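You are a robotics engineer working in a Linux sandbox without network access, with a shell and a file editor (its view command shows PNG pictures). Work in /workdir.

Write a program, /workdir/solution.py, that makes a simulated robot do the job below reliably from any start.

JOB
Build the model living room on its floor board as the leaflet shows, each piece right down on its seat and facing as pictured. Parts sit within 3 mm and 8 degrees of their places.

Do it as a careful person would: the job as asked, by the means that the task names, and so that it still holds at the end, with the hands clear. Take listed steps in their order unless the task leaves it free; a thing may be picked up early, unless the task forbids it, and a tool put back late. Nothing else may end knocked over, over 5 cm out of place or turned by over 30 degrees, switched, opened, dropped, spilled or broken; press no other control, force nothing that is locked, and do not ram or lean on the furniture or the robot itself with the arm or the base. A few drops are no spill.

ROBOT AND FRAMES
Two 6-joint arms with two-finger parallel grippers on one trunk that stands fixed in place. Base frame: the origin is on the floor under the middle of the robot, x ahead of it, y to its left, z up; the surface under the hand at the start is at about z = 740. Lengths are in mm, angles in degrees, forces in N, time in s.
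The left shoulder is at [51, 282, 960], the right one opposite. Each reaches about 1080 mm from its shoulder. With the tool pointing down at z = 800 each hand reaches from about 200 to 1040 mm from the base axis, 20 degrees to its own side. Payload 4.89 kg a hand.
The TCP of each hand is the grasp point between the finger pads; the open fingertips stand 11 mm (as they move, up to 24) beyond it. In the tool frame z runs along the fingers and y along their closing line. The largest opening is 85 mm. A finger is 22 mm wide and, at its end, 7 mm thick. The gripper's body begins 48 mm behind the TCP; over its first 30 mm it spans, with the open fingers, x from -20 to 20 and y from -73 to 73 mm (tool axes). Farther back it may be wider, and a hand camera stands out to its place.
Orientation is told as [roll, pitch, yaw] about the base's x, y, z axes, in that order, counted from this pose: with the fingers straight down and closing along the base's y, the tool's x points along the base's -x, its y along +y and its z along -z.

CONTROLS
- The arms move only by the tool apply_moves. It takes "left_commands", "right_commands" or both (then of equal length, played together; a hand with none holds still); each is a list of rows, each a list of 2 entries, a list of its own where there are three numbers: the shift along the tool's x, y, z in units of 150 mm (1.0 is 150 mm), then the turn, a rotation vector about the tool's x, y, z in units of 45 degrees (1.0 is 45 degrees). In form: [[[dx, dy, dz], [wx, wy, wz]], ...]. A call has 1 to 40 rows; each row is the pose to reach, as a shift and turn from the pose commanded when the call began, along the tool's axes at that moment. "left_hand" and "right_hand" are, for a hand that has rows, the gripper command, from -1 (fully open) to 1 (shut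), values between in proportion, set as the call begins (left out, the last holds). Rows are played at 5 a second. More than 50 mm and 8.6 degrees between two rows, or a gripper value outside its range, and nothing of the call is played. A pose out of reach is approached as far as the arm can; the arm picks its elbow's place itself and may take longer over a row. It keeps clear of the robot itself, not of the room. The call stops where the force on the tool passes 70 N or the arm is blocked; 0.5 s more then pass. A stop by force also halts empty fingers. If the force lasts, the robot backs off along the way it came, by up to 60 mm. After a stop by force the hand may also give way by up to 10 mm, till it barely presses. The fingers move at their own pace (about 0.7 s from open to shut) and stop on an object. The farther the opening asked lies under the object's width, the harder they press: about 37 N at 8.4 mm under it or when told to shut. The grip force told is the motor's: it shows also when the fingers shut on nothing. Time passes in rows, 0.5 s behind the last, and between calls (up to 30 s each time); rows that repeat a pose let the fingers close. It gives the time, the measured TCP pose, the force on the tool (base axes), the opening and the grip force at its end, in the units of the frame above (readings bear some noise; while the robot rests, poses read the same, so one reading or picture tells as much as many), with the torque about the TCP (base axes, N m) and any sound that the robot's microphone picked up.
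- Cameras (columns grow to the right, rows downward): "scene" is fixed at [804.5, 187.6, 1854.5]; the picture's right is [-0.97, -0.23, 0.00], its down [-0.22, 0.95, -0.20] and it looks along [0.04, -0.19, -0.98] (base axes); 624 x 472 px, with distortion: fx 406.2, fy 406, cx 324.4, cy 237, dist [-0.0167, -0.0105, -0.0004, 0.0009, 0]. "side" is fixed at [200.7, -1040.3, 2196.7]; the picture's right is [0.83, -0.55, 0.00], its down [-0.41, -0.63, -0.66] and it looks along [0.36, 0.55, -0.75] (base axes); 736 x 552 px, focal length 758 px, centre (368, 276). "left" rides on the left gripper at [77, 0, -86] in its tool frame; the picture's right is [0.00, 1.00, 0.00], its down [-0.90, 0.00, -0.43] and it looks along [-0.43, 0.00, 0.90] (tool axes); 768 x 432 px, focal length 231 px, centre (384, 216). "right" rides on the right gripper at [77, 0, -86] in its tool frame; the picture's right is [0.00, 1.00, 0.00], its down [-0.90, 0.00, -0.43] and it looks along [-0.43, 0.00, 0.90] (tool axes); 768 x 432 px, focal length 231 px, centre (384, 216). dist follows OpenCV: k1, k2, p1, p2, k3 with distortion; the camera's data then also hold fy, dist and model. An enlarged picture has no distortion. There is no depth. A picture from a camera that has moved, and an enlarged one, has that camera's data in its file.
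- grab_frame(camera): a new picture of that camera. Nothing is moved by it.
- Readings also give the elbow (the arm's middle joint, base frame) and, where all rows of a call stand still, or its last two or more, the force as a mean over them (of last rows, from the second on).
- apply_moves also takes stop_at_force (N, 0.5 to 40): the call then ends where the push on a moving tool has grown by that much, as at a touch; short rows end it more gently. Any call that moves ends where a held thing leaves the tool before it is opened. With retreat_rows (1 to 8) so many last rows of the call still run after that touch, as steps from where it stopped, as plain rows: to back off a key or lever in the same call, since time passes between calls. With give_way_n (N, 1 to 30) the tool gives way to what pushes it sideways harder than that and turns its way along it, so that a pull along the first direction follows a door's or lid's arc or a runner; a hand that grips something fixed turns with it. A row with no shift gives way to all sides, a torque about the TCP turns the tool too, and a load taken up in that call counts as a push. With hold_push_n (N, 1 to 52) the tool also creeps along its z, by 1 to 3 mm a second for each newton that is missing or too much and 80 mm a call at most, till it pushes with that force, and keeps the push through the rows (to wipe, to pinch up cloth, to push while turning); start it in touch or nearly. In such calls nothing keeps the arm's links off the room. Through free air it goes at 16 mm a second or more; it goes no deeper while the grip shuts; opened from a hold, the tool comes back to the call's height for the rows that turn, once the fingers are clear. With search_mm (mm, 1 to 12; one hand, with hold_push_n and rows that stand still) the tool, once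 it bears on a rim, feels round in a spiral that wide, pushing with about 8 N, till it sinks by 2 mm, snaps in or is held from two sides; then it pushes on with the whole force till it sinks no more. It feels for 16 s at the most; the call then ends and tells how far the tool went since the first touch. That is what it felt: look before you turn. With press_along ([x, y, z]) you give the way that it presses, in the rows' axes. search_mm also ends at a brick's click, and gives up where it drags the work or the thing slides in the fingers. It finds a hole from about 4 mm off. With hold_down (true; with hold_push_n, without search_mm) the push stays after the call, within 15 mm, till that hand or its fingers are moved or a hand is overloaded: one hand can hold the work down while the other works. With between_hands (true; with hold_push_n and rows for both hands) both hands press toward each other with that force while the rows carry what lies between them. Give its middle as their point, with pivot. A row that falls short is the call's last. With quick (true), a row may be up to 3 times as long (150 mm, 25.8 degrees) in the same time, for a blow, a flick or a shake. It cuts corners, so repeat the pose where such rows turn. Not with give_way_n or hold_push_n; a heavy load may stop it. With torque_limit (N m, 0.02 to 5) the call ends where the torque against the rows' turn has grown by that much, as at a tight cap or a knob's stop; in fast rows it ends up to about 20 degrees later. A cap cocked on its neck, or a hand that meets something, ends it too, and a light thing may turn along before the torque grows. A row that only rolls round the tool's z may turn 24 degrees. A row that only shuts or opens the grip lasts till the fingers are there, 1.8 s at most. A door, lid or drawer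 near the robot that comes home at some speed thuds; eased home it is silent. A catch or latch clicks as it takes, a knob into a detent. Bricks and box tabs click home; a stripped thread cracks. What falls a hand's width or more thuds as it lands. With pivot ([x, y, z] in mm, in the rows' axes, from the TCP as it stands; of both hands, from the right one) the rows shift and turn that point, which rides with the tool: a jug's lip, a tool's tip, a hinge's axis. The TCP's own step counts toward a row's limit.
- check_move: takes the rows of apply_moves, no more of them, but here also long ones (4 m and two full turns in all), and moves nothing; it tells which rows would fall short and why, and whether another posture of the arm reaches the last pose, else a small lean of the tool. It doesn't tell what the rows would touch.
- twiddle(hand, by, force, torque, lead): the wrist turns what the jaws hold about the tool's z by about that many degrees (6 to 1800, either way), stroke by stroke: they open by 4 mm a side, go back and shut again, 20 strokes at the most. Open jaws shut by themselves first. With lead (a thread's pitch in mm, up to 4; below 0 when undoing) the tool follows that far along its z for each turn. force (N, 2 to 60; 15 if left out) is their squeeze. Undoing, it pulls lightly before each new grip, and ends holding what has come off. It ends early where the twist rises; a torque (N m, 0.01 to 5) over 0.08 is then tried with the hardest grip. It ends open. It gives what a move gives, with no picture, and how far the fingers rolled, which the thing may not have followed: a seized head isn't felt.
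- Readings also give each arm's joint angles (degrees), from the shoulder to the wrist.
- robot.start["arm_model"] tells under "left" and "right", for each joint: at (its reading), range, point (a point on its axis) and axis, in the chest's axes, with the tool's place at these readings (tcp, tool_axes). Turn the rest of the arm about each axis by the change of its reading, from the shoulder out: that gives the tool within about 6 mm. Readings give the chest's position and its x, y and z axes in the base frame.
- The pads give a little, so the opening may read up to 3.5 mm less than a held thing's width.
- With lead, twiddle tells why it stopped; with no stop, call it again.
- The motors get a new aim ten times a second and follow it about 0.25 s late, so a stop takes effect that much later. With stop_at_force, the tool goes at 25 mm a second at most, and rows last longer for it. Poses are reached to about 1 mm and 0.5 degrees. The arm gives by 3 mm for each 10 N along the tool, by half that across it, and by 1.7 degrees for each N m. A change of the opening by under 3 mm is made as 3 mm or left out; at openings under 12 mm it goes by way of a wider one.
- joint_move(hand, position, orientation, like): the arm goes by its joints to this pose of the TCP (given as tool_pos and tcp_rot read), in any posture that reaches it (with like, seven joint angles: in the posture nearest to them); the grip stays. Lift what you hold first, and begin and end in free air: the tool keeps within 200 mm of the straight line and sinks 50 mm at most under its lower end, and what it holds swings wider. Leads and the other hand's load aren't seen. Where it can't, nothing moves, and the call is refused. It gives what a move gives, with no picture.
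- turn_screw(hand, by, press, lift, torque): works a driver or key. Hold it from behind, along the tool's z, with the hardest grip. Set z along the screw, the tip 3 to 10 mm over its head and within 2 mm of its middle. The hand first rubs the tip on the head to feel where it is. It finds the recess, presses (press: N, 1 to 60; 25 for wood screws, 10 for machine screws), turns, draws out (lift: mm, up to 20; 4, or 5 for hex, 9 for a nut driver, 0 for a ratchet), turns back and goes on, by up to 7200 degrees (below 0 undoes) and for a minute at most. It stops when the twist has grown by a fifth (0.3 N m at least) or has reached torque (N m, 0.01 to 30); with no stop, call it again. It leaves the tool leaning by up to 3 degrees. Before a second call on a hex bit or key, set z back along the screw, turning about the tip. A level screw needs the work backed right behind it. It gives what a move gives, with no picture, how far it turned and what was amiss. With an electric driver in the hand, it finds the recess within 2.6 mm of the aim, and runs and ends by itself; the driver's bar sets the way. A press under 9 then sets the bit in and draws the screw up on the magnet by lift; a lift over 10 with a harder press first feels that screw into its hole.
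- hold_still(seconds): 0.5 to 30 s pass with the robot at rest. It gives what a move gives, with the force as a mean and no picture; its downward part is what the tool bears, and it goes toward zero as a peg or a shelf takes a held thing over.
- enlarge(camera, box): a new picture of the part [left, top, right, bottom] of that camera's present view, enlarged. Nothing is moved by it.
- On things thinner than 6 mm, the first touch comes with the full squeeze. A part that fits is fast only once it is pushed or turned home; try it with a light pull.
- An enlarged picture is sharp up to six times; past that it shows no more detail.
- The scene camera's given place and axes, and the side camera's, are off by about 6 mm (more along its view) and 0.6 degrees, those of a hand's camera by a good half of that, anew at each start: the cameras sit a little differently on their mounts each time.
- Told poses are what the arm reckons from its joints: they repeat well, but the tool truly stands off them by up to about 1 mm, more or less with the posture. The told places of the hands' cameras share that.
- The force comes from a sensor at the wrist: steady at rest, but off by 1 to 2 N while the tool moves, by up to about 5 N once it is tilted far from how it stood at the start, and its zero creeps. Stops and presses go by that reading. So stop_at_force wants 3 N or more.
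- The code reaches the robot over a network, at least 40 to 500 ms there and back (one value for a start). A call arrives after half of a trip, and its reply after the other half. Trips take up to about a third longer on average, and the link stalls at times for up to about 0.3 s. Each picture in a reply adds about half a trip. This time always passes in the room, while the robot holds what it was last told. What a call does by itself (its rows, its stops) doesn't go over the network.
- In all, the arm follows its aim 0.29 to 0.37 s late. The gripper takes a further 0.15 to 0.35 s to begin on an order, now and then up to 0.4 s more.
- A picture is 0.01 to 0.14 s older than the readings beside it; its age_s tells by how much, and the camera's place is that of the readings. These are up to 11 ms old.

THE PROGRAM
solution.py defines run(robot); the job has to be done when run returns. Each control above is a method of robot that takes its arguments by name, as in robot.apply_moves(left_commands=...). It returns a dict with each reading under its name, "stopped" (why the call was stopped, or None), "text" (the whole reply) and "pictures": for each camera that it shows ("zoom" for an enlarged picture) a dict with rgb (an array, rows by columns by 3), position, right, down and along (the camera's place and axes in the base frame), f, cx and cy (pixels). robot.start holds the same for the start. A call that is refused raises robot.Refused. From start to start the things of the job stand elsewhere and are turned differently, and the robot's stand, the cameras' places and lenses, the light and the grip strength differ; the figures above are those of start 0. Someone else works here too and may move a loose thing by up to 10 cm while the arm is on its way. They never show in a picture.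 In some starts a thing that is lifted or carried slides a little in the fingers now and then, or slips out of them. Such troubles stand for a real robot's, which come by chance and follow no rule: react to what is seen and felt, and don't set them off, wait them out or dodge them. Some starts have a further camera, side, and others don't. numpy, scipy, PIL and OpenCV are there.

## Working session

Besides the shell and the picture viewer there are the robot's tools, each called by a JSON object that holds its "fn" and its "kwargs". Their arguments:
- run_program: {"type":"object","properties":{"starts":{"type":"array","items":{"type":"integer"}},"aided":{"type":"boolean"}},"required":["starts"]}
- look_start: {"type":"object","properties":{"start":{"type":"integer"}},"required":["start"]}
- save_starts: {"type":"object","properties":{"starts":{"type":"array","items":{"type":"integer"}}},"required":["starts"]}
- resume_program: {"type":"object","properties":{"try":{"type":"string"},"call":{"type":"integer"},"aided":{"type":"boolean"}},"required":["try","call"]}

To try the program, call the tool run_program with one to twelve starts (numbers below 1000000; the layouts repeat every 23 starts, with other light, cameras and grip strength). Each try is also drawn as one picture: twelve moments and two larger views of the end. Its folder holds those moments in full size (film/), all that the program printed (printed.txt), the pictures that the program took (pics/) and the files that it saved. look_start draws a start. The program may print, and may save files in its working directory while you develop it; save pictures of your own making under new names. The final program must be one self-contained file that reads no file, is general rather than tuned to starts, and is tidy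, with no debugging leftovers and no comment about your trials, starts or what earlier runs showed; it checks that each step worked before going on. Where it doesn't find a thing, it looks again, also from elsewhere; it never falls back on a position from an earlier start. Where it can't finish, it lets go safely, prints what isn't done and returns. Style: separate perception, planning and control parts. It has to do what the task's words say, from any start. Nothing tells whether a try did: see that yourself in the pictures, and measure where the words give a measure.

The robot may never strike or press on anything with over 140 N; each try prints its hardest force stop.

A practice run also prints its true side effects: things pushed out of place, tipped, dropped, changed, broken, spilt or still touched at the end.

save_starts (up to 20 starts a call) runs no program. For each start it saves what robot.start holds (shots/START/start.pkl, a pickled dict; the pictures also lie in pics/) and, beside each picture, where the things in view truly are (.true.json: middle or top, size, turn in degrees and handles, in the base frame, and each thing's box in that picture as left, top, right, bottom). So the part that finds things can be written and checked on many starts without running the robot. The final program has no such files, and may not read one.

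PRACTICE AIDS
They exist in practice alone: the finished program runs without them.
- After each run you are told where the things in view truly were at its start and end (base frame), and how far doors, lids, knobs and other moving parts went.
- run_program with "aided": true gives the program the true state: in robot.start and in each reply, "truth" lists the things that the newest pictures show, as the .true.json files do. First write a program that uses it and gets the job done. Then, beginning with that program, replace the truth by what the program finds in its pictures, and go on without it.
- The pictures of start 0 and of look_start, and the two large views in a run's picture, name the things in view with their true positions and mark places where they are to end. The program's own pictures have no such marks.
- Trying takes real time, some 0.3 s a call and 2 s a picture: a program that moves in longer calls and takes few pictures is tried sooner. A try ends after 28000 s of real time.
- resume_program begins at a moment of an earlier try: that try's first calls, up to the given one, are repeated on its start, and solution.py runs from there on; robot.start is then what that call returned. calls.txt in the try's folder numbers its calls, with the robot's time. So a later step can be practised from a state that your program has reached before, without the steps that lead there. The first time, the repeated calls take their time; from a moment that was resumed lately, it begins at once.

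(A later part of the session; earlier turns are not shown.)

```bash
cd /workdir && cat src/p7_job.py && cat tmp/x2.py tmp/x3.py && sed -n 1,356p src/p5_planning.py
```

```text
# ======================================================================================
# The job
# ======================================================================================

ATTEMPTS, MOVES_PER_ATTEMPT = 6, 5


def clear_away(worker, piece, neighbours=0):
    """Puts a piece somewhere else on the table, if need be after some that hem it in."""
    for left in range(neighbours, -1, -1):
        if piece is None or piece.pose is None:
            break
        worker.inspect(piece, piece.pose, *worker.look_at(piece, piece.pose))
        move = clearing_move(piece, worker.room)
        if left and not move and (neighbour := in_the_way(piece, worker.room)):
            clear_away(worker, neighbour)
            continue
        move = move or makeshift_move(piece, worker.room)
        if not move:
            break
        arm = worker.use(move.hand)
        worker.pick_up(arm, piece, move)
        return worker.set_down(arm, move)
    raise Setback("there is no room to grip it")


def piece_for(seat, room):
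    """Of the loose pieces that fit a seat, the one that is nearest and has given least trouble."""
    pieces = [piece for piece in room.loose() if piece.part is seat.part]
    if not pieces:
        raise Setback("it isn't to be seen")
    return min(pieces, key=lambda piece: distance(piece.pose, room.seat_pose(seat))
               * 4 ** (piece.attempts // 2))


def attempt(worker, seat, wary):
    """Tries to bring a piece onto a seat, by way of the table if it needs another grip."""
    room, place, piece = worker.room, worker.room.seat_pose(seat), piece_for(seat, worker.room)
    piece.attempts += 1
    for count in range(MOVES_PER_ATTEMPT):
        views, lost = worker.look_at(piece, piece.pose), room.lost()
        if worker.check_seated(piece, seat, *views):
            return
        front_known = worker.inspect(piece, piece.pose, *views) or count > 1
        if wary and room.lost() != lost:
            raise Setback("something near it has been moved")
        if front_known and upright(piece.pose):
            move, to_seat = plan(piece, place, room)
        else:
            move, to_seat = clearing_move(piece, room), False
        haul = None if move else righting_haul(piece, room)
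        if haul:
            (worker.drag if len(haul.holds) == 1 else worker.lift_by_the_ends)(piece, haul)
        elif move is None and to_seat:
            clear_away(worker, in_the_way(piece, room, place), neighbours=2)
        elif move is None:
            return clear_away(worker, piece, neighbours=2)
        else:
            arm = worker.use(move.hand)
            worker.pick_up(arm, piece, move)
            if not to_seat:
                worker.set_down(arm, move)
            elif worker.mount(arm, move, seat):
                return
        if piece.pose is None:
            raise Setback("it has been moved")


def regroup(worker, setbacks):
    """After a setback: frees the hands and looks where everything is now."""
    for _ in range(3):
        try:
            worker.recover()
            return worker.survey()
        except setbacks as setback:
            print(f"While clearing the hands: {setback}")


def is_open(room, seat):
    """Whether a seat is free and what carries it is in place."""
    carriers = [BOARD] + [piece.part for piece in room.pieces if piece.seat is not None]
    return room.on_seat(seat) is None and seat.on in carriers


def build(worker, setbacks):
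    """Fills the earliest open seat; one that gives trouble waits for the others of its step."""
    seats = [(number, seat) for number, step in enumerate(STEPS) for seat in step]
    tries = [0] * len(seats)
    while waiting := [(number, tries[k] >= ATTEMPTS / 2, k)
                      for k, (number, seat) in enumerate(seats)
                      if tries[k] < ATTEMPTS and is_open(worker.room, seat)]:
        _, troublesome, k = min(waiting)
        tries[k] += 1
        try:
            attempt(worker, seats[k][1], wary=not troublesome)
        except setbacks as setback:
            print(f"{seats[k][1].part.name}: {setback}")
            regroup(worker, setbacks)


def run(robot):
    worker, setbacks = Worker(robot), (Setback, robot.Refused, ValueError)
    try:
        worker.get_bearings()
        for _ in range(2):
            build(worker, setbacks)
            regroup(worker, setbacks)
            if all(piece.seat is not None for piece in worker.room.pieces):
                break
    except setbacks as setback:
        print(f"Giving up: {setback}")
    with contextlib.suppress(*setbacks):
        worker.free_hands()
    missing = [piece.part.name for piece in worker.room.pieces if piece.seat is None]
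    print(f"Not in place: {', '.join(missing)}." if missing else "The model is built.")
def snap(robot,name,hand,at):
    from PIL import Image
    ims=[robot.grab_frame(camera=hand)['pictures'][hand]['rgb']]
    for cam in ('scene','side'):
        try: p=robot.grab_frame(camera=cam)['pictures'][cam]
        except robot.Refused: continue
        v=View(p,told_pose(p)); c=v.project(np.array([at],float))[0]; h=v.size/10
        ims.append(robot.enlarge(camera=cam,box=[float(x) for x in np.r_[c-h,c+h]])['pictures']['zoom']['rgb'])
    Image.fromarray(np.hstack([cv2.resize(np.uint8(i),(round(i.shape[1]*360/i.shape[0]),360)) for i in ims])).save(name+'.png')
def show(rep,hand): print(rep.get('stopped'),[(k[len(hand)+1:],v) for k,v in rep.items() if k.startswith(hand) and 'elbow' not in k],[l for l in rep['text'].split('\n') if 'ound' in l or 'heard' in l])
def wall(w,name='fire'):
    t=[t for t in w.robot.grab_frame(camera='scene')['truth'] if name in t['name']]; return t and (t[0]['centre'],t[0].get('tilt'),t[0]['yaw'])
def experiment(w):
    r=w.room; p=[p for p in r.pieces if p.part is FIREPLACE_WALL][0]; m,fin=plan(p,r.seat_pose(STEPS[4][0]),r); arm=w.arms['right']
    def st(n,T): print('   ',n,(arm.tool-T)[:3,3],'F',arm.force,'gap',arm.gap,arm.squeeze,wall(w)); snap(w.robot,n,'right',(1100,-340,840))
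    ready,nudge=w.close_in(arm,p,m); stages=[drawn_in(arm.hand,nudge@t,1) for t,_ in m.tipping]; st('a',stages[0])
    arm.set_gap(m.tipping[0][1]+5); st('b',stages[0])
    for k in range(0,len(stages),3): arm.through(*stages[k:k+3],step=4,stop_at_force=20); st(f'c{k}',stages[k:k+3][-1])
    arm.grip(m.width,False); st('d',stages[-1])


# ======================================================================================
# Planning: clearance and routes
# ======================================================================================

Load = namedtuple("Load", "piece pose width")  # pose: the piece's, in the tool frame


class Terrain:
    """The table and all on it as maps of heights, with the things widened by a margin."""

    CORNER, SHAPE, CELLS_PER_MM = np.array([300.0, -850.0]), (2100, 3200), 2

    def __init__(self, room, but=None):
        self.table, self.maps = room.table, {}
        self.shapes = sorted((apply(thing.pose, solid.corners) for thing in room.things(but)
                              for solid in thing.part.solids), key=lambda shape: shape[:, 2].max())

    def heights(self, margin):
        """In tenths of a mm over the table."""
        if margin not in self.maps:
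            heights = self.maps[margin] = np.zeros(self.SHAPE, np.int16)
            ring = margin * unit([step for step in lattice(2, 1)[:, :2] if np.abs(step).max() == 2])
            for shape in self.shapes:
                cells = (shape[:, None, :2] + ring - self.CORNER) * self.CELLS_PER_MM - 0.5
                border = cv2.convexHull(np.int32(16 * cells.reshape(-1, 2)[:, ::-1]).copy())
                cv2.fillConvexPoly(heights, border, 10 * (shape[:, 2].max() - self.table), shift=4)
        return self.maps[margin]

    def headroom(self, frames, points, margin):
        """For each frame, the least height over the terrain of points given in that frame."""
        frames = np.float32(frames).reshape(-1, 4, 4)
        world = frames[:, :3, :3] @ np.float32(points).T + frames[:, :3, 3:]
        row, column = (np.int32((world[:, k] - float(self.CORNER[k])) * self.CELLS_PER_MM)
                       .clip(0, self.SHAPE[k] - 1) for k in (0, 1))
        ground = self.heights(margin)[row, column] * np.float32(0.1)
        return (world[:, 2] - ground).min(axis=1) - self.table


@functools.cache
def hand_points(gap, wider):
    """Points on the fingers, and on the rest of the hand, swept between two openings."""
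    boxes = hand_boxes(gap, wider)
    slim = boxes[:, 1, 0] - boxes[:, 0, 0] < 25
    return tuple(np.vstack([block(*box.T).cloud(spacing) for box in boxes[chosen]])
                 for chosen, spacing in ((slim, 4), (~slim, 9)))


def arm_clear(hand, tools, terrain):
    """Whether the wrist's joints stay well over the terrain."""
    links = solve_arm(hand, np.reshape(tools, (-1, 4, 4))).links[:, 1:]
    frames = np.tile(np.eye(4), links.shape[:2] + (1, 1))
    frames[..., :3, 3] = links
    return terrain.headroom(frames, [0 * Z], 60).reshape(links.shape[:2]).min(axis=1) > 70


def in_the_open(hand, tools, gap, load, terrain, margin=12):
    """Whether hand, wrist and load keep a margin from everything in each of the poses."""
    points = list(hand_points(round(gap), round(gap)))
    if load:
        points.append(apply(load.pose, load.piece.part.cloud))
    headroom = terrain.headroom(tools, np.vstack(points), margin)
    return (headroom > margin - 2) & arm_clear(hand, tools, terrain)


def drawn_in(hand, tool, slack):
    """The pose, moved level toward the shoulder as far as the arm needs to keep some slack."""
    inward = unit((shoulder(hand) - solve_arm(hand, tool).links[-1]) * [1, 1, 0])
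    for _ in range(3):
        tool = pose(inward * max(slack - solve_arm(hand, tool).slack, 0)) @ tool
    return tool


def stand_off(hand, tool, gap, terrain, least):
    """The pose, drawn back along the fingers, in which the empty hand is in the open."""
    poses = [drawn_in(hand, tool @ shift(z=-back), 3) for back in np.arange(least, least + 50, 8)]
    for margin in (12, 4, 1):
        clear = in_the_open(hand, poses, gap, None, terrain, margin)
        if clear.any():
            return poses[clear.argmax()]
    return poses[-1]


def gate(hand, tool, gap, load, terrain):
    """The lowest pose over this one in which the hand and its load have some room all round."""
    poses = [drawn_in(hand, shift(z=up) @ tool, 2) for up in np.arange(HOVER, 160, 6)]
    return poses[in_the_open(hand, poses, gap, load, terrain, 8).argmax()]


def by_joints(hand, start, goal, step=45.0, step_angle=8.0):
    """Poses from start (left out) to goal along which all joints turn evenly."""
    ends, count = [solve_arm(hand, tool).joints for tool in (start, goal)], 1
    while True:
        path = [tool_at(hand, joints) for joints in np.linspace(*ends, count + 1)]
        excess = max(max(np.linalg.norm((b - a)[:3, 3]) / step, angle_between(a, b) / step_angle)
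                     for a, b in itertools.pairwise(path))
        if excess <= 1:
            return path[1:-1] + [goal]
        count = int(np.ceil(count * excess))


def route(hand, start, goal, gap, load, terrain):
    """The lowest way up, across and down that stays clear of everything, or None."""
    def rising(tool, height):
        slack = min(solve_arm(hand, tool).slack, 10)
        return [drawn_in(hand, shift(z=up) @ tool, min(slack + up / 10, 10))
                for up in np.linspace(0, height, int(np.ceil(height / 30)) + 1)]

    for extra in (0, 15, 30, 50, 75, 100, 130, 170, 220):
        top = max(start[2, 3], goal[2, 3]) + extra
        for heights in ((extra, 0), (0, extra), (top - start[2, 3], top - goal[2, 3])):
            up, down = rising(start, heights[0]), rising(goal, heights[1])
            across = [up[-1]] + by_joints(hand, up[-1], down[-1], 12, 4)
            if (in_the_open(hand, across, gap, load, terrain).all()
                    and in_the_open(hand, down[1:] + across[:1], gap, load, terrain, 1).all()):
                return up[1:] + by_joints(hand, up[-1], down[-1], 35 if load else 45) + down[-2::-1]
    return None


def aimed(target, azimuth, lean, spin, distance, raised=18.0):
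    """The tool pose whose camera sees a target somewhat above the middle of its picture."""
    sight = pose(target) @ turn(Z, azimuth) @ turn(Y, -lean) @ turn(Z, spin) @ TOOL_DOWN
    return sight @ shift(z=-distance) @ turn(Y, -raised) @ turn(Z, 90) @ inverse(CAMERA_MOUNT)


def viewpoints(hand, now, piece, frame, room, earlier=()):
    """Tool poses, best first, for a good look at a piece that is thought to be in a pose.

    They keep the hand higher than any piece whose place isn't known.
    """
    terrain, others, options = Terrain(room), room.blinds(piece), []
    middle, nearest = apply(frame, piece.part.middle), max(215, 2.4 * piece.part.radius)
    skin = apply(frame, thinned(60, piece.part.skin)[0]) + Z
    marked = [-frame[:3, k] for k, marks in ((1, piece.part.front), (2, piece.part.socket))
              if marks and abs(frame[2, k]) < 0.7][:1]
    sides = {heading(-marked[0]): 0, heading(marked[0]): 1} if marked else {
        heading(middle - shoulder(hand)): 0}
    if earlier:
        sides = {0: 0, 120: 0, 240: 0}
    for azimuth, aside, lean in itertools.product(sides, (0, -25, 25, -50, 50), (36, 48, 24, 12)):
        eye = apply(aimed(middle, azimuth + aside, lean, 0, nearest), CAMERA_MOUNT[:3, 3])
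        cost = (sides[azimuth] + 5 * hidden_by(others, eye, skin).mean() + (aside / 50) ** 2
                + abs(lean - 36) / 25
                + sum(15 * max(0.45 - abs(unit(eye - middle) @ normal), 0) for normal in marked))
        if earlier:
            cost = 5 * hidden_by(others, eye, skin).mean() + abs(lean - 36) / 25 + sum(
                8 * max(unit(eye - middle) @ unit(view.eye - middle) - 0.5, 0) for view in earlier)
        options += [(cost + back / 100, aimed(middle, azimuth + aside, lean, spin, nearest + back))
                    for spin in range(0, 360, 45) for back in (0, 50, 120)]
    costs, tools = (np.array(column) for column in zip(*options))
    posture = solve_arm(hand, tools)
    costs += np.abs(posture.joints - solve_arm(hand, now).joints).max(axis=1) / 200
    order = np.argsort(costs)
    unseen = max((other.part.size[2] + 45 for other in room.lost()), default=0)
    order = order[(in_reach(posture, 10) & (tools[:, 2, 3] > room.table + unseen))[order]]
    return (tools[k] for k in order if in_the_open(hand, tools[k], FULL_GAP, None, terrain, 30)[0])


# ======================================================================================
# Planning: grasps and moves
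# ======================================================================================

Grasps = namedtuple("Grasps", "poses widths centres costs")
# tipping: the (tool pose, span) stages by which the fingers tip a part before they grip it.
Move = namedtuple("Move", "hand grasp width take opening target release cost tipping",
                  defaults=[()])

STEEPEST_TILT = 71
HOVER = 18.0
# From roomy to tight: the fingers' play on each side of a part, their clearance, and its cost.
ELBOW_ROOM = [(9, 7, 0.0), (6, 4, 0.3), (4, 2.5, 0.9), (3, 1, 2.0), (2, 0.4, 3.5)]


def pad_places(face, least_share):
    """Ways to lay a finger's pad on a rectangle, given as (low, high) in x and z.

    Gives rows of tilt, the fingertip's x and z, the x and z of the middle of contact, and cost.
    """
    side, back = (grid.ravel() for grid in np.mgrid[-10:11:2, 1:38:2])
    weight = np.minimum(back / 6, 1) * np.minimum((11.5 - np.abs(side)) / 5, 1) * (back < 30)
    middle, half = face.mean(axis=0), np.maximum(np.ptp(face, axis=0) / 2, 3)
    strides = np.clip(half // 15, 1.5, 4)
    tips = np.array(list(itertools.product(*(
        middle[k] + lattice(half[k] + 12, strides[k], [[1]])[:, 0] for k in (0, 1)))))
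    rows = []
    for tilt in range(-180, 180, 5):
        cos, sin = np.cos(np.radians(tilt)), np.sin(np.radians(tilt))
        pad = np.c_[side * cos + back * sin, back * cos - side * sin]
        inside = (half + 1 - np.abs(tips[:, None] + pad - middle)).clip(0, 2).prod(axis=2) / 4
        area, count = inside @ weight, inside.sum(axis=1) + 1e-6
        off_middle = (inside @ side / count / 8) ** 2 + ((inside @ back / count - 11) / 9) ** 2
        rows.append(np.c_[np.full(len(tips), tilt), tips, tips + inside @ pad / count[:, None],
                          off_middle, area][inside @ (back > 35) == 0])
    rows = np.vstack(rows)
    share = rows[:, 6] / rows[:, 6].max()
    rows[:, 5] -= 1.2 * np.log(share + 1e-6)
    rows = rows[share > least_share, :6]
    rows = rows[np.argsort(rows[:, 5])]
    kinds = np.c_[rows[:, 0], np.round((rows[:, 3:5] - middle) / strides), rows[:, 5] // 0.4]
    return rows[np.unique(kinds, axis=0, return_index=True)[1]]


def grasps_across(clamp, axis, least_share):
    """The ways to grip a solid across one of its axes, as a list of Grasps."""
    bases = {"x": [turn(Z, 90)], "y": [np.eye(4)], "z": [turn(X, 90)],
             "o": [turn(Z, angle) for angle in range(0, 180, 20)]}[axis]
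    corners = apply(inverse(bases[0]), clamp.corners)
    near, far = corners[:, 1].min(), corners[:, 1].max()
    face = corners[corners[:, 1] > far - 0.3][:, ::2]
    places = pad_places(np.array([face.min(axis=0), face.max(axis=0)]), least_share)
    tips, centres = (np.insert(places[:, k:k + 2], 1, (near + far) / 2, axis=1) for k in (1, 3))
    tilted = {tilt: turn(Y, tilt) @ TOOL_DOWN for tilt in set(places[:, 0])}
    poses = np.array([tilted[tilt] for tilt in places[:, 0]])
    poses[:, :3, 3] = tips - fingertip(far - near) * poses[:, :3, 2]
    return [Grasps(base @ poses @ turn(Z, flip), np.full(len(poses), far - near),
                   apply(base, centres), places[:, 5]) for base in bases for flip in (0, 180)]


@functools.cache
def grasps(part, makeshift):
    """The ways to grip a part, as tool poses in its frame; makeshift: the poorer ones, too."""
    found = [some for clamp, axes in part.clamps[:None if makeshift else 1]
             for axis in axes if makeshift or axis != "z"
             for some in grasps_across(clamp, axis, 0.12 if makeshift else 0.25)]
    poses, widths, centres, costs = (np.concatenate(column) for column in zip(*found))
    return Grasps(poses, widths, centres, costs + 2 * ~shows_a_corner(part, poses))


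def shows_a_corner(part, tools):
    """Whether the hand's camera sees an end of a held part, and so where along it the grip is."""
    corners = part.middle + block(*part.size).corners
    local = (corners - tools[:, None, :3, 3]) @ tools[:, :3, :3]
    bearing = np.degrees(np.arctan2(*(local - CAMERA_MOUNT[:3, 3]).T[::2])).T
    nearer_half = local[..., 2] <= np.median(local[..., 2], axis=1, keepdims=True)
    return ((bearing > -55) & (bearing < 12) & nearer_half).any(axis=1)


def grasps_for(piece):
    """The grasps of its part, with those like the ones that have failed made dearer."""
    poses, widths, centres, costs = grasps(piece.part, piece.cornered or not upright(piece.pose))
    if piece.part.clamps[0][1] == "o" and abs(piece.pose[2, 2]) < 0.9:
        rolled = turn(Z, heading(piece.pose[2]))
        poses, centres = rolled @ poses, apply(rolled, centres)
    for failed in piece.failed_grasps:
        costs = costs + 2 * (np.sum(poses[:, :3, :3] * failed[:3, :3], axis=(1, 2)) > 2.9)
    return Grasps(poses, widths, centres, costs)


def posture_costs(hand, tools):
    """How awkward each tool pose, and the one a little over it, is for the arm."""
    tilt = np.degrees(np.arccos(-tools[:, 2, 2].clip(-1, 1)))
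    costs = np.full(len(tools), np.inf)
    fair = (tilt < STEEPEST_TILT) & (np.abs(tools[:, 2, 1]) < 0.9)
    low, high = solve_arm(hand, tools[fair]), solve_arm(hand, shift(z=HOVER) @ tools[fair])
    strain = 3 * np.exp(-np.minimum(low.slack, high.slack).clip(0) / 5)
    costs[fair] = np.where(in_reach(low) & in_reach(high), (tilt[fair] / 50) ** 2 + strain
                           + (low.joints[:, 5] / 300) ** 2 + 8 * tools[fair, 2, 1] ** 2, np.inf)
    return costs


def over_the_table(tools, widths, terrain):
    """A quick test of which tool poses keep the hand off the table."""
    clear = np.zeros(len(tools), bool)
    for width in np.unique(widths):
        boxes, chosen = hand_boxes(width), tools[widths == width, 2]
        lowest = (chosen[:, :3] @ boxes.mean(axis=1).T
                  - np.abs(chosen[:, :3]) @ np.ptp(boxes, axis=1).T / 2).min(axis=1)
        clear[widths == width] = chosen[:, 3] + lowest > terrain.table + 1.8
    return clear


def elbow_room(hand, tools, widths, terrain, letting_go):
    """For each tool pose, the opening that there is room for and the cost of its tightness."""
    openings, costs = np.zeros(len(tools)), np.full(len(tools), np.inf)
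    free = arm_clear(hand, tools, terrain)
    for (play, margin, cost), width in itertools.product(ELBOW_ROOM, np.unique(np.round(widths))):
        chosen = np.flatnonzero(free & np.isinf(costs) & (np.round(widths) == width))
        opening = min(width + (play + 2 if letting_go else 2 * play), FULL_GAP)
        fingers, body = hand_points(width, opening)
        for points, aside, over, back in ((fingers, margin, 1.8, 0), (body, 7, margin + 4, 0),
                                          (fingers, margin, 2, 25), (body, 7, 4, 45)):
            chosen = chosen[terrain.headroom(tools[chosen] @ shift(z=-back), points, aside) > over]
        lowest = terrain.headroom(tools[chosen], fingers, margin)
        openings[chosen], costs[chosen] = opening, cost + (4 - lowest).clip(0) ** 2 / 5
    return openings, costs


def fits_hand(part, tool, gap, margin=3.5):
    """Whether the part stays out of the hand's way; the tool is given in the part's frame."""
    boxes, points = hand_boxes(gap + 9), apply(inverse(tool), part.cloud)[:, None]
    return not ((points > boxes[:, 0] - margin) & (points < boxes[:, 1] + margin)).all(axis=2).any()


def best_move(hand, piece, start, target, terrain, limit=np.inf):
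    """The cheapest way for a hand to take a piece from one pose to another, or None.

    With start None, it is the cheapest way to put the piece there.
    """
    part, (poses, widths, centres, costs) = piece.part, grasps_for(piece)
    levers = np.linalg.norm(((centres - part.balance) @ target[:3, :3].T)[:, :2], axis=1)
    costs, order = costs + levers / 40, np.arange(len(poses))
    for frame in [target] if start is None else [target, start]:
        order = order[poses[order, :3, 2] @ frame[2, :3] < -np.cos(np.radians(STEEPEST_TILT))]
        order = order[over_the_table(frame @ poses[order], widths[order], terrain)]
        costs[order] += posture_costs(hand, frame @ poses[order])
    order, best = order[np.argsort(costs[order])], None
    for first in range(0, min(len(order), 6000), 150):
        batch = order[first:first + 150]
        batch = batch[costs[batch] < limit]
        if not len(batch):
            break
        releases, tight = elbow_room(hand, target @ poses[batch], widths[batch], terrain, True)
        totals, openings = costs[batch] + tight, releases.copy()
        if start is not None:
            left = totals < limit
            openings[left], tight = elbow_room(hand, start @ poses[batch[left]],
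                                               widths[batch[left]], terrain, False)
            totals[left] += tight
        for k in np.argsort(totals):
            grasp, width = poses[batch[k]], widths[batch[k]]
            if totals[k] < limit and fits_hand(part, grasp, width):
                limit, take = totals[k], None if start is None else start @ grasp
                best = Move(hand, grasp, width, take, openings[k], target, releases[k], limit)
    return best


def cheapest_move(piece, start, targets, terrain):
    """The best move by either hand to one of the (pose, extra cost) targets, or None."""
    best = None
    for (target, extra), hand in itertools.product(targets, HANDS):
        limit = best.cost - extra if best else np.inf
        move = limit > 0 and best_move(hand, piece, start, target, terrain, limit)
        best = move._replace(cost=move.cost + extra) if move else best
    return best


def like_targets(part, place, start):
    """The poses that are as good as a place, with the costs of turning a part to them."""
    return sorted(((like, angle_between(start, like) / (90 if part.turns else 400))
                   for like in part.likes(nearest_like(part, place, start), 40)),
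                  key=lambda target: target[1])


def leant(target, lean):
    """A target with its top leaning a little toward the robot, which spares the arm's reach."""
    return turn(Y, -lean, target[:3, 3] - 10 * X) @ target


def within_reach(hand, load, target):
    """The target, leant by a little if need be, such that the arm can take the load there."""
    targets = np.array([leant(target, lean) for lean in np.arange(0, 2.6, 0.5)])
    costs = posture_costs(hand, targets @ inverse(load.pose))
    return next(iter(targets[np.isfinite(costs)]), None)
```

```bash
cd /workdir && cat src/p3_robot.py && cat src/p2_kit.py
```

```text
# ======================================================================================
# The robot's model
# ======================================================================================

HANDS = {"left": 1.0, "right": -1.0}
TOOL_DOWN = pose(axes=np.diag([-1.0, 1.0, -1.0]))
CAMERA_MOUNT = shift(76.85, 0, -85.8) @ turn(Y, -25.5) @ turn(Z, 90)
FULL_GAP = 85.0
UPPER_ARM, FOREARM, WRIST_OFFSET, WRIST_LINK, TOOL_LENGTH = 425.0, 392.0, 134.0, 100.0, 242.0
JOINT_RANGE = np.array([(-60, 60), (-60, 108), (0, 155), (-60, 267), (14, 166), (-172, 172)])

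Posture = namedtuple("Posture", "joints slack links")


def shoulder(hand):
    return np.array([60.0, 420.0 * HANDS[hand], 960.0])


def from_shoulders(points):
    return np.array([np.linalg.norm((points - shoulder(hand))[:, :2], axis=1) for hand in HANDS])


def nearer_hand(point):
    return "left" if point[1] > 0 else "right"


def solve_arm(hand, tools):
    """Inverse kinematics, elbow up, for one tool pose or an array of them.

    slack is how much farther the arm could stretch; links are points from elbow to wrist.
    """
    side = HANDS[hand]
    tool_x, tool_z = tools[..., :3, 0], tools[..., :3, 2]
    wrist = tools[..., :3, 3] - TOOL_LENGTH * tool_z - shoulder(hand)
    radius = np.maximum(np.hypot(wrist[..., 0], wrist[..., 1]), WRIST_OFFSET)
    pan = np.arctan2(wrist[..., 1], wrist[..., 0]) + np.arcsin(side * WRIST_OFFSET / radius)
    ahead = np.stack([np.cos(pan), np.sin(pan), 0 * pan], axis=-1)
    across = np.cross(Z, ahead)
    link = unit(np.cross(tool_z, across))
    end = wrist - WRIST_LINK * link
    out, up = np.vecdot(end, ahead), end[..., 2]
    span = np.hypot(out, up)
    elbow = np.arccos(np.clip(
        (span ** 2 - UPPER_ARM ** 2 - FOREARM ** 2) / (2 * UPPER_ARM * FOREARM), -1, 1))
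    lift = np.arctan2(out, up) - np.arctan2(FOREARM * np.sin(elbow),
                                            UPPER_ARM + FOREARM * np.cos(elbow))
    joints = [-side * pan, lift, elbow,
              lift + elbow + np.arctan2(link[..., 2], np.vecdot(link, ahead)),
              np.pi / 2 + side * np.arcsin(np.clip(np.vecdot(tool_z, across), -1, 1)),
              -side * np.arctan2(np.vecdot(np.cross(tool_x, link), tool_z),
                                 -np.vecdot(link, tool_x))]
    bend = UPPER_ARM * (np.sin(lift)[..., None] * ahead + np.cos(lift)[..., None] * Z)
    links = np.stack([bend, end + side * WRIST_OFFSET * across, end, wrist], axis=-2)
    return Posture(np.degrees(np.stack(joints, axis=-1)), UPPER_ARM + FOREARM - span,
                   links + shoulder(hand))


def tool_at(hand, joints):
    """Forward kinematics."""
    side = HANDS[hand]
    pan, lift, elbow, pitch, bend, roll = joints
    return (pose(shoulder(hand)) @ turn(Z, -side * pan) @ turn(Y, lift) @ shift(z=UPPER_ARM)
            @ turn(Y, elbow) @ shift(0, -side * WRIST_OFFSET, FOREARM) @ turn(Y, -pitch)
            @ shift(WRIST_LINK) @ turn(X, side * (bend - 90)) @ TOOL_DOWN
            @ turn(Z, -side * roll) @ shift(z=TOOL_LENGTH))


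def in_reach(posture, slack=0.8):
    inside = (posture.joints >= JOINT_RANGE[:, 0]) & (posture.joints <= JOINT_RANGE[:, 1])
    return inside.all(axis=-1) & (posture.slack >= slack)


def fingertip(gap):
    """How far the fingertips stand beyond the TCP: they swing on a parallelogram."""
    return np.sqrt(57.15 ** 2 - (gap / 2 - 5) ** 2) - 32.5


def hand_boxes(gap, wider=None):
    """The hand as boxes (low, high) in the tool frame, swept from one opening to a wider one."""
    wider = gap if wider is None else wider
    inner, outer, tip, back = gap / 2, wider / 2, fingertip(gap), fingertip(wider)
    finger = np.array([[(-11, inner, back - 40), (11, outer + 7, tip)],
                       [(-8, inner + 7, back - 40), (8, outer + 14, tip - 7)],
                       [(-18, inner + 2, back - 60), (18, outer + 32, tip - 39)],
                       [(-20, inner / 2, -95), (20, 70, tip - 58)]])
    other = finger[:, ::-1] * [-1, -1, 1]
    other[..., 2] = finger[..., 2]
    body = [[(-20, -38, -95), (20, 38, -63)], [(-40, -40, -292), (40, 40, -93)],
            [(-58, -18, -126), (-20, 18, -82)], [(35, -6, -128), (70, 6, -100)],
            [(62, -16, -120), (101, 16, -80)]]
    return np.concatenate([finger, other, body])


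@functools.cache
def hand_solids(gap):
    """The fingers and the palm in the tool frame, as the hand's own camera sees them."""
    tip, solids = fingertip(gap), [block(42, 76, (-95, -63))]
    for side in (-1, 1):
        face = side * gap / 2
        knuckle, heel = (face + side * 8.2, tip - 45), (face + side * 26, tip - 51)
        solids += [block(22, (face, face + side * 7), (tip - 38, tip)),
                   block(15, (face + side * 6, face + side * 14), (tip - 42, tip - 6))]
        for ends, width in (((knuckle, (side * 13.2, -77)), 19.5), ((knuckle, heel), 11),
                            ((heel, (side * 61, tip - 94)), 15)):
            pins = [rod((-width, y, z), (width, y, z), 6.5).corners for y, z in ends]
            solids.append(Solid(np.vstack(pins)))
    return solids


OPEN_PADS = Part("finger pads", [block(22, (side * a, side * b), (-26.5, 11))
                                 for side in (-1, 1) for a, b in ((42.7, 44.25), (44.25, 49.35))])


# ======================================================================================
# The kit and its leaflet
# ======================================================================================

class Paint(namedtuple("Paint", "hue hue_play strength brightness")):
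    """A colour as ranges of hue, strength and brightness, all taken against the table's grey."""

    def likeness(self, bright, red, yellow):
        cos, sin = float(np.cos(np.radians(self.hue))), float(np.sin(np.radians(self.hue)))
        along, aside = red * cos + yellow * sin, np.abs(yellow * cos - red * sin)
        aside = np.maximum(aside - np.abs(along) * float(np.radians(self.hue_play)) - 0.02, 0)
        tint = aside ** 2 + (along - np.clip(along, *self.strength)) ** 2
        light = np.log(bright / np.clip(bright, *self.brightness))
        return 1 / (1 + tint / 0.04 ** 2 + (light / 0.12) ** 2)


PAINTS = {
    "yellow": Paint(76, 4, (0.55, 1.1), (60, 230)),
    "button": Paint(75, 4, (0.55, 1.1), (30, 200)),
    "brass": Paint(63, 4, (0.5, 1.1), (45, 210)),
    "beech": Paint(61, 7, (0.3, 0.62), (50, 260)),
    "oak": Paint(48, 5, (0.18, 0.34), (100, 230)),
    "rug": Paint(52, 10, (0.06, 0.15), (125, 280)),
    "cream": Paint(65, 6, (0.13, 0.26), (95, 300)),
    "walnut": Paint(45, 3, (0.33, 0.62), (40, 125)),
    "leather": Paint(42, 3, (0.5, 1.0), (35, 130)),
    "clay": Paint(39, 3, (0.5, 0.95), (55, 165)),
    "leaf": Paint(148, 7, (0.28, 0.65), (45, 140)),
    "dark green": Paint(181, 10, (0.12, 0.34), (35, 100)),
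    "mint": Paint(188, 14, (0.07, 0.15), (115, 280)),
    "teal": Paint(214, 5, (0.38, 0.8), (50, 160)),
    "glass": Paint(251, 12, (0.03, 0.25), (90, 300)),
    "charcoal": Paint(-22, 22, (0.055, 0.13), (35, 85)),
    "soot": Paint(0, 50, (0.0, 0.15), (10, 55)),
    "grey": Paint(-40, 35, (0.01, 0.07), (118, 215)),
    "white": Paint(50, 25, (0.01, 0.11), (135, 400)),
}


class Mark(Solid):
    """A patch on a part that is darker or lighter than the rest, and the way that it faces."""

    def __init__(self, solid, normal):
        super().__init__(solid.corners, solid.paint)
        self.normal, self.contrast = normal, 1 if solid.paint in ("white", "brass") else -1
        self.border = self.edges[(self.edge_sides @ normal > 0.99).any(axis=1)]

    def faces(self, eye):
        return unit(eye - self.middle) @ self.normal > 0.25


class Part:
    """A rigid thing. Its origin is the middle of its underside and its front is toward -y.

    It is gripped at its clamp (else its first solid), across one of the axes ("o": any level
    one); once it has fallen over, also at the (solid, axes) of its spare clamps. marks tell its
    front and underside; turns is how many ways round it looks the same (0: it is round); twins
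    are the turns after which its outline, at least, is much the same.
    """

    def __init__(self, name, solids, axes="", marks=(), turns=1, shapeless=(), clamp=None,
                 spare_clamps=()):
        self.name, self.turns, self.marks = name, turns, list(marks)
        self.solids = [*solids, *shapeless]
        self.clamps = [(clamp or solids[0], axes), *spare_clamps]
        self.front = [mark for mark in marks if mark.normal @ Y < 0]
        self.socket = next((mark for mark in marks if mark.normal @ Z < 0), None)
        self.edges = np.vstack([solid.edges for solid in solids])
        self.edge_sides = np.vstack([solid.edge_sides for solid in solids])
        self.sharp = np.vecdot(self.edge_sides[:, 0], self.edge_sides[:, 1]) < 0.5
        self.hull = Solid(np.vstack([solid.corners for solid in self.solids]))
        self.middle, self.radius = self.hull.middle, self.hull.radius
        self.size = np.ptp(self.hull.corners, axis=0)
        if turns == 1:
            self.twins = box_symmetries(solids[0] if marks else self.hull)
        else:
            self.twins = [np.eye(4), turn(X, 180, self.middle)][:2 if marks else 1]
        self.core = max(self.solids, key=lambda solid: solid.volume).middle
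        self.volume = sum(solid.volume for solid in self.solids)
        self.balance = sum(solid.volume * solid.middle for solid in self.solids) / self.volume
        spacing = np.clip(self.radius / 20, 4, 12)
        self.cloud = np.vstack([solid.cloud(min(spacing, solid.radius / 4))
                                for solid in self.solids])
        skins = [(*solid.surface(self.radius / 14), solid.paint)
                 for solid in self.solids + self.marks]
        self.skin, self.skin_normals = (np.vstack([skin[k] for skin in skins]) for k in (0, 1))
        self.skin_paints = np.concatenate([[skin[2]] * len(skin[0]) for skin in skins])
        self.paints = [paint for paint in PAINTS if np.mean(self.skin_paints == paint) > 0.1]

    def shows(self, eye, points):
        """Which of its own points the part neither hides nor has in a joint."""
        hidden, touching = np.zeros(len(points), bool), 0
        for solid in self.solids + self.marks:
            if solid.radius > 5:
                hidden |= solid.hides(eye, points)
            if solid.volume > 1500:
                touching = touching + (solid.distance(points) < 0.12)
        return ~hidden & (touching < 2)

    def outline(self, eye, spacing):
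        """Points on the contours and creases that show from the eye, and their directions."""
        facing = np.einsum("esk,ek->es", self.edge_sides, eye - self.edges[:, 0]) > 0
        drawn = (facing[:, 0] != facing[:, 1]) | (facing[:, 0] & self.sharp)
        borders = [mark.border for mark in self.marks if mark.faces(eye)]
        points, directions = along_edges(np.vstack([self.edges[drawn], *borders]), spacing)
        shown = self.shows(eye, points)
        return points[shown], directions[shown]

    def spins(self, frame):
        """Whether, in this pose, a turn about the vertical makes no difference."""
        return self.turns == 0 and abs(frame[2, 2]) > 0.9

    def rests(self):
        """The poses in which it can lie on the plane z = 0, the upright one first."""
        found = {}
        for *normal, offset in sorted(map(tuple, self.hull.planes), key=lambda plane: plane[2]):
            rest = shift(z=-offset) @ swing(normal, -Z)
            balance = apply(rest, self.balance)
            around = balance * [1, 1, 0] + 0.06 * balance[2] * np.array([X, -X, Y, -Y])
            if self.hull.distance(apply(inverse(rest), around)).max() < 0.02:
                side = {1: normal[:2], 2: np.abs(normal[:2])}.get(self.turns, ())
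                centred = pose(apply(rest, self.middle) * [-1, -1, 0]) @ rest
                found.setdefault(tuple(np.round(4 * np.r_[side, normal[2]])), centred)
        return list(found.values())

    def tiptoes(self):
        """Poses in which it leans on the plane z = 0 and from which it falls back on its feet."""
        foot = np.abs(self.hull.corners[self.hull.corners[:, 2] < 1]).max(axis=0)
        leans = 0.85 * np.degrees(np.arctan2(foot, self.balance[2]))
        frames = [turn(axis, side * lean, side * foot)
                  for axis, lean in zip((Y, -X), leans) for side in (1, -1)]
        return [shift(z=-apply(frame, self.hull.corners)[:, 2].min()) @ frame for frame in frames]

    def lies_level(self, frame):
        """Whether, in this pose, one of its sides is flat on something level."""
        return (self.hull.planes[:, :3] @ frame[2, :3]).min() < -0.99998

    def likes(self, frame, step=30):
        """The poses in which it looks as it does in this one."""
        count = self.turns or 360 // step
        return [frame @ turn(Z, 360 * k / count) for k in range(count)]


def tenon(x, y, width, depth, height, foot=0.0):
    shaft = block(width, depth, (0, 0.6 * height)).corners
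    top = block(width - 2.8, depth - 2.8, (0, height)).corners
    return Solid(np.vstack([shaft, top]) + (x, y, foot), "beech")


def peg(x, y):
    return lathe([(3.8, 0), (3.8, 2.9), (2.4, 6)], "beech", shift(x, y), 16)


def legs(x, y, radius, height, paint):
    return [lathe([(1.5, 0), (radius, 4), (radius, height)], paint, shift(a, b), 12)
            for a in (-x, x) for b in (-y, y)]


def patch(xs, y, zs, paint):
    return Mark(block(xs, (y - 0.2, y), zs, paint), -Y)


def dot(centre, normal, radius, paint):
    return Mark(rod(centre, centre + 0.15 * normal, radius, paint), normal)


def socket(width, depth, paint):
    return Mark(block(width, depth, (-0.15, 0), paint), -Z)


def bolster(start, end):
    length = np.linalg.norm(np.subtract(end, start))
    profile = [(5.1, 0), (6.86, 1.8), (6.86, length - 1.8), (5.1, length)]
    return lathe(profile, "leather", pose(start) @ swing(Z, np.subtract(end, start)), 24)


SOFA_DECK = 32.0
SOFA_BASE = Part("sofa base", [
    block(154, 58, (21.2, SOFA_DECK), "yellow", 2.5), *legs(60, 18, 2.9, 22, "beech"),
    *(tenon(x, -7.5, 24, 16, 6.3, SOFA_DECK) for x in (-30.3, 30.3)),
    *(tenon(x, 0, 6, 24, 6.3, SOFA_DECK) for x in (-69.2, 69.2)),
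    tenon(0, 21.9, 50, 6, 6.3, SOFA_DECK)], "yz")
CUSHION = Part("seat cushion", [block(59, 42, (0, 12.9), "yellow", 3.3)], "xyz",
               [socket(24.6, 16.6, "button")], turns=2)
SOFA_ARM = Part("sofa arm", [block(15, 58, (0, 25.8), "yellow", 3.7)], "xyz",
                [socket(6.6, 24.6, "button")], turns=2)
SOFA_BACK = Part("sofa back", [block(120.2, 14, (0, 41.7), "yellow", 3.2)], "yz", [
    *(dot((x, -7, z), -Y, 1.5, "button") for x in range(-48, 49, 12) for z in (21, 31)),
    socket(50.6, 6.6, "button")])
COFFEE_TABLE = Part("coffee table", [
    block(100, 52, (34, 40), "mint", 1.0), *legs(40, 18, 2.6, 35, "grey"),
    *(rod((-40, y, 32), (40, y, 32), 2, "grey") for y in (-18, 18))], "yz", turns=2,
    spare_clamps=[(block((x - 1, x + 1), 41.2, (4, 34)), "y") for x in (-40, 40)])
POUFFE = Part("pouffe", [lathe([(18.4, 0), (20, 1.5), (20, 25.6), (15.9, 30.7)], "teal")], "o",
              [dot(0 * Z, -Z, 4.1, "teal")], turns=0)
SIDE_TABLE = Part("side table", [
    lathe([(20, 37.8), (20, 44.9)], "walnut"), lathe([(4.65, 8.9), (4.65, 37.8)], "walnut"),
    lathe([(14, 0), (14, 8.9)], "walnut")], "o", turns=0,
    spare_clamps=[(lathe([(14, 0), (14, 8.9)]), "o")])
TRUNK = Part("trunk", [block(49.7, 29.7, (0, 30.3), "dark green")], "xyz",
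             [patch(5.7, -14.85, (12.5, 23.3), "brass"), socket(20.4, 10.4, "dark green")])
SIDEBOARD = Part("sideboard", [block(107.8, 31.8, (0, 69.6), "charcoal")], "yz", [
    *(patch((-49.9, 0.1), -16.2, (z - 1.2, z + 1.2), "white") for z in (19.4, 34.8, 50.2)),
    *(patch((x - 1, x + 1), -16.2, (37.3, 53.5), "white") for x in (23.3, 31.1)),
    socket(36, 12, "charcoal")])
ARMCHAIR = Part("armchair", [
    *(bolster((x, -26.25, 45.75), (x, 25.4, 45.75)) for x in (-21.15, 21.15)),
    bolster((-25.9, 20.85, 45.75), (25.9, 20.85, 45.75)),
    *(block((16 * side, 25.9 * side), (-25.1, 27.2), (18, 45.75), "leather") for side in (-1, 1)),
    block(51.8, (17.4, 27.2), (18, 45.75), "leather"),
    block(31, (-24.5, 20), (17, 31), "leather", 3.0),
    block(51.8, (-26.25, 27.3), (0, 20.8), "leather", 2.5)], "x",
    clamp=block(56, 48, (42.7, 48.7)),
    spare_clamps=[(block(51.8, (-26.25, 27.3), (2, 19)), "xy"),
                  *((block((x - 3, x + 3), 48, (0, 52.6)), "z") for x in (-21.15, 21.15))])
TREE = Part("tree", [
    lathe([(11, 0), (14, 25.9)], "clay"), rod((0, 0, 25.9), (0, 0, 36), 2, "walnut")], "o",
    turns=0, clamp=lathe([(14, 21), (14, 27)]),
    shapeless=[lathe([(6, 38), (11, 44), (11, 57), (5, 63.5)], "leaf", sides=12)])
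LAMP_STAND = Part("lamp stand", [
    lathe([(6.5, 71.9), (6.5, 88)], "brass"), lathe([(17, 0), (17, 9.1)], "brass"),
    lathe([(3.45, 88), (3.45, 94), (2, 97)], "brass", sides=16),
    *(rod(apply(turn(Z, a), (0, 13.2, 8.1)), apply(turn(Z, a), (0, 3.2, 72.9)), 1.5, "brass")
      for a in (0, 120, 240))], "o", turns=3, spare_clamps=[(lathe([(17, 0), (17, 9.1)]), "o")])
LAMP_SHADE = Part("lamp shade", [lathe([(18, 0), (16, 24)], "cream")], "o",
                  [dot(0 * Z, -Z, 3.8, "cream")], turns=0, clamp=lathe([(17.4, 5), (17.4, 24)]))
WINDOW_WALL = Part("window wall", [block(212, 20, (0, 114.6), "white")], "y", [
    *(patch((x - 19, x + 19), -10, zs, "glass")
      for x in (-63.9, -21.3, 21.3, 63.9) for zs in ((12.3, 36.4), (39.3, 103.5))),
    socket(60, 8, "white")])
FIREPLACE_WALL = Part("fireplace wall", [
    block(131.8, 19.7, (0, 114.6), "grey"), block(93.9, (-16.6, -9.85), (83.8, 88.6), "white")],
    "y", [patch(87.5, -9.85, (0, 83.8), "white"), patch(59, -9.95, (0, 66.9), "soot"),
          socket(40, 8, "grey")])

WALLS = (WINDOW_WALL, FIREPLACE_WALL)
FRAIL = (LAMP_SHADE,)

BOARD_HEIGHT = 19.6
HOLES = np.array([(x, y, BOARD_HEIGHT) for xs, ys in (((-86, -50), (5, 85)), ((12, 48), (-15, 105)))
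                  for x in xs for y in ys])
BOARD_STUDS = [peg(-70, 145), peg(55, 153), peg(45, -72), peg(55, -150),
               tenon(-35, -75, 17.2, 17.2, 7.2), tenon(-108, -65, 9.8, 19.8, 6.1),
               tenon(-60, -157, 35.4, 11.4, 7.6), tenon(115, 69, 7.3, 59.3, 10),
               tenon(115, -108, 7.3, 39.2, 10)]
BOARD = Part("floor board", [
    block(260.2, 360.3, (0, BOARD_HEIGHT), "oak"),
    *(Solid(stud.corners + BOARD_HEIGHT * Z, "beech") for stud in BOARD_STUDS)], marks=[
    Mark(block((-126.2, 26.2), (-111.9, 167.8), (BOARD_HEIGHT, BOARD_HEIGHT + 0.12), "rug"), Z),
    *(dot(hole, Z, 3.1, "soot") for hole in HOLES)])
LEAFLET_PLANE = turn(X, -30)
LEAFLET = Part("leaflet", [
    Solid(apply(LEAFLET_PLANE, block(424, (0, 3), (z, z + 38)).corners), "white")
    for z in range(3, 300, 38)])

Seat = namedtuple("Seat", "part on pose")


def on_board(part, x, y, facing=-90, sunk=0.0):
    return Seat(part, BOARD, shift(x, y, BOARD_HEIGHT - sunk) @ turn(Z, facing))


def on_sofa(part, x, y):
    return Seat(part, SOFA_BASE, shift(x, y, SOFA_DECK))


# The leaflet's steps after the first, which is the board itself.
STEPS = [
    [on_board(POUFFE, -70, 145), on_board(COFFEE_TABLE, -68, 45, sunk=4.7),
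     on_board(SOFA_BASE, 30, 45, sunk=4.7)],
    [on_sofa(CUSHION, 30.3, -7.5), on_sofa(CUSHION, -30.3, -7.5),
     on_sofa(SOFA_ARM, 69.2, 0), on_sofa(SOFA_ARM, -69.2, 0)],
    [on_board(TRUNK, -108, -65), on_board(SIDE_TABLE, 45, -72), on_sofa(SOFA_BACK, 0, 21.9)],
    [on_board(LAMP_STAND, 55, 153), on_board(SIDEBOARD, -60, -157, 180),
     on_board(TREE, 55, -150), on_board(ARMCHAIR, -35, -75, 180)],
    [on_board(FIREPLACE_WALL, 115, -108), on_board(WINDOW_WALL, 115, 69),
     Seat(LAMP_SHADE, LAMP_STAND, shift(z=88))],
]
```

```bash
cd /workdir && grep -nE "^ *(46[4-9]|47[0-8])\b" runs/023_start2304/calls.txt | cut -c1-400; cat runs/026_start2304/printed.txt | cut -c1-250 | head -30; sed -n 433,652p src/p5_planning.py | grep -n "def plan" -A40
```

```text
464:464 903.1 s apply_moves
465:465 903.3 s grab_frame
466:466 903.6 s enlarge
467:467 911.0 s apply_moves
468:468 911.3 s grab_frame
469:469 911.7 s enlarge
470:470 915.5 s apply_moves
471:471 917.4 s apply_moves
472:472 921.2 s apply_moves
473:473 923.3 s apply_moves
474:474 925.0 s apply_moves
475:475 926.7 s hold_still
476:476 928.6 s apply_moves
477:477 933.6 s apply_moves
478:478 933.8 s grab_frame
Giving up: experiment over
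Not in place: fireplace wall, window wall, lamp shade.
end calls 533 pics 56 t 948.6 real 109 cpu 12
61:def plan(piece, seat, room):
62-    """The next move for a piece and whether it leads to the seat or only to a better grip.
63-
64-    With no move, it tells whether the seat (and not the piece's own place) lacks the room.
65-    """
66-    terrain = Terrain(room, piece)
67-    ideal, direct = (move_to_seat(piece, start, seat, terrain) for start in (None, piece.pose))
68-    if ideal is None or direct and direct.cost < ideal.cost + 4.5:
69-        return direct, True
70-    clearing = clearing_move(piece, room)
71-    spots = free_spots(piece, room, terrain) if clearing else []
72-    for spot, angle in itertools.product(spots, (0, -45, 45, -90, 90)):
73-        stop = pose(spot) @ turn(Z, heading(seat[:3, 0]) + angle)
74-        onward = move_to_seat(piece, stop, seat, terrain)
75-        move = onward and onward.cost < ideal.cost + 4 and move_to_stop(piece, stop, terrain)
76-        if move and not (direct and direct.cost < max(move.cost, onward.cost) + 1.5):
77-            return move, False
78-    return (direct, True) if direct else (clearing, False)
79-
80-
81-def in_the_way(piece, room, seat=None):
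82-    """The piece, a loose one if may be, that keeps the hands from a piece or its seat, or None."""
83-    def crowding(other):
84-        apart = np.linalg.norm(other.corners[:, None, :2] - cloud[::5, :2], axis=2).min()
85-        inside = other.part.hull.distance(apply(inverse(other.pose), cloud)).min()
86-        return other.corners[:, 2].max() - cloud[:, 2].min() + 50 - min(apart, inside)
87-
88-    def free_of(others):
89-        if seat is None:
90-            return clearing_move(piece, room.without(others))
91-        return move_to_seat(piece, None, seat, Terrain(room.without(others), piece))
92-
93-    cloud = apply(piece.pose if seat is None else seat, piece.part.cloud)
94-    carriers = [other.seat.on for other in room.pieces if other.seat]
95-    near = [other for other in room.things(piece)
96-            if other in room.pieces and other.part not in carriers and crowding(other) > 0]
97-    near.sort(key=lambda other: (other.seat is not None, -crowding(other)))
98-    if not (near and free_of(near)):
99-        return None
100-    return next(other for count, other in enumerate(near, 1) if free_of(near[:count]))
101-
```

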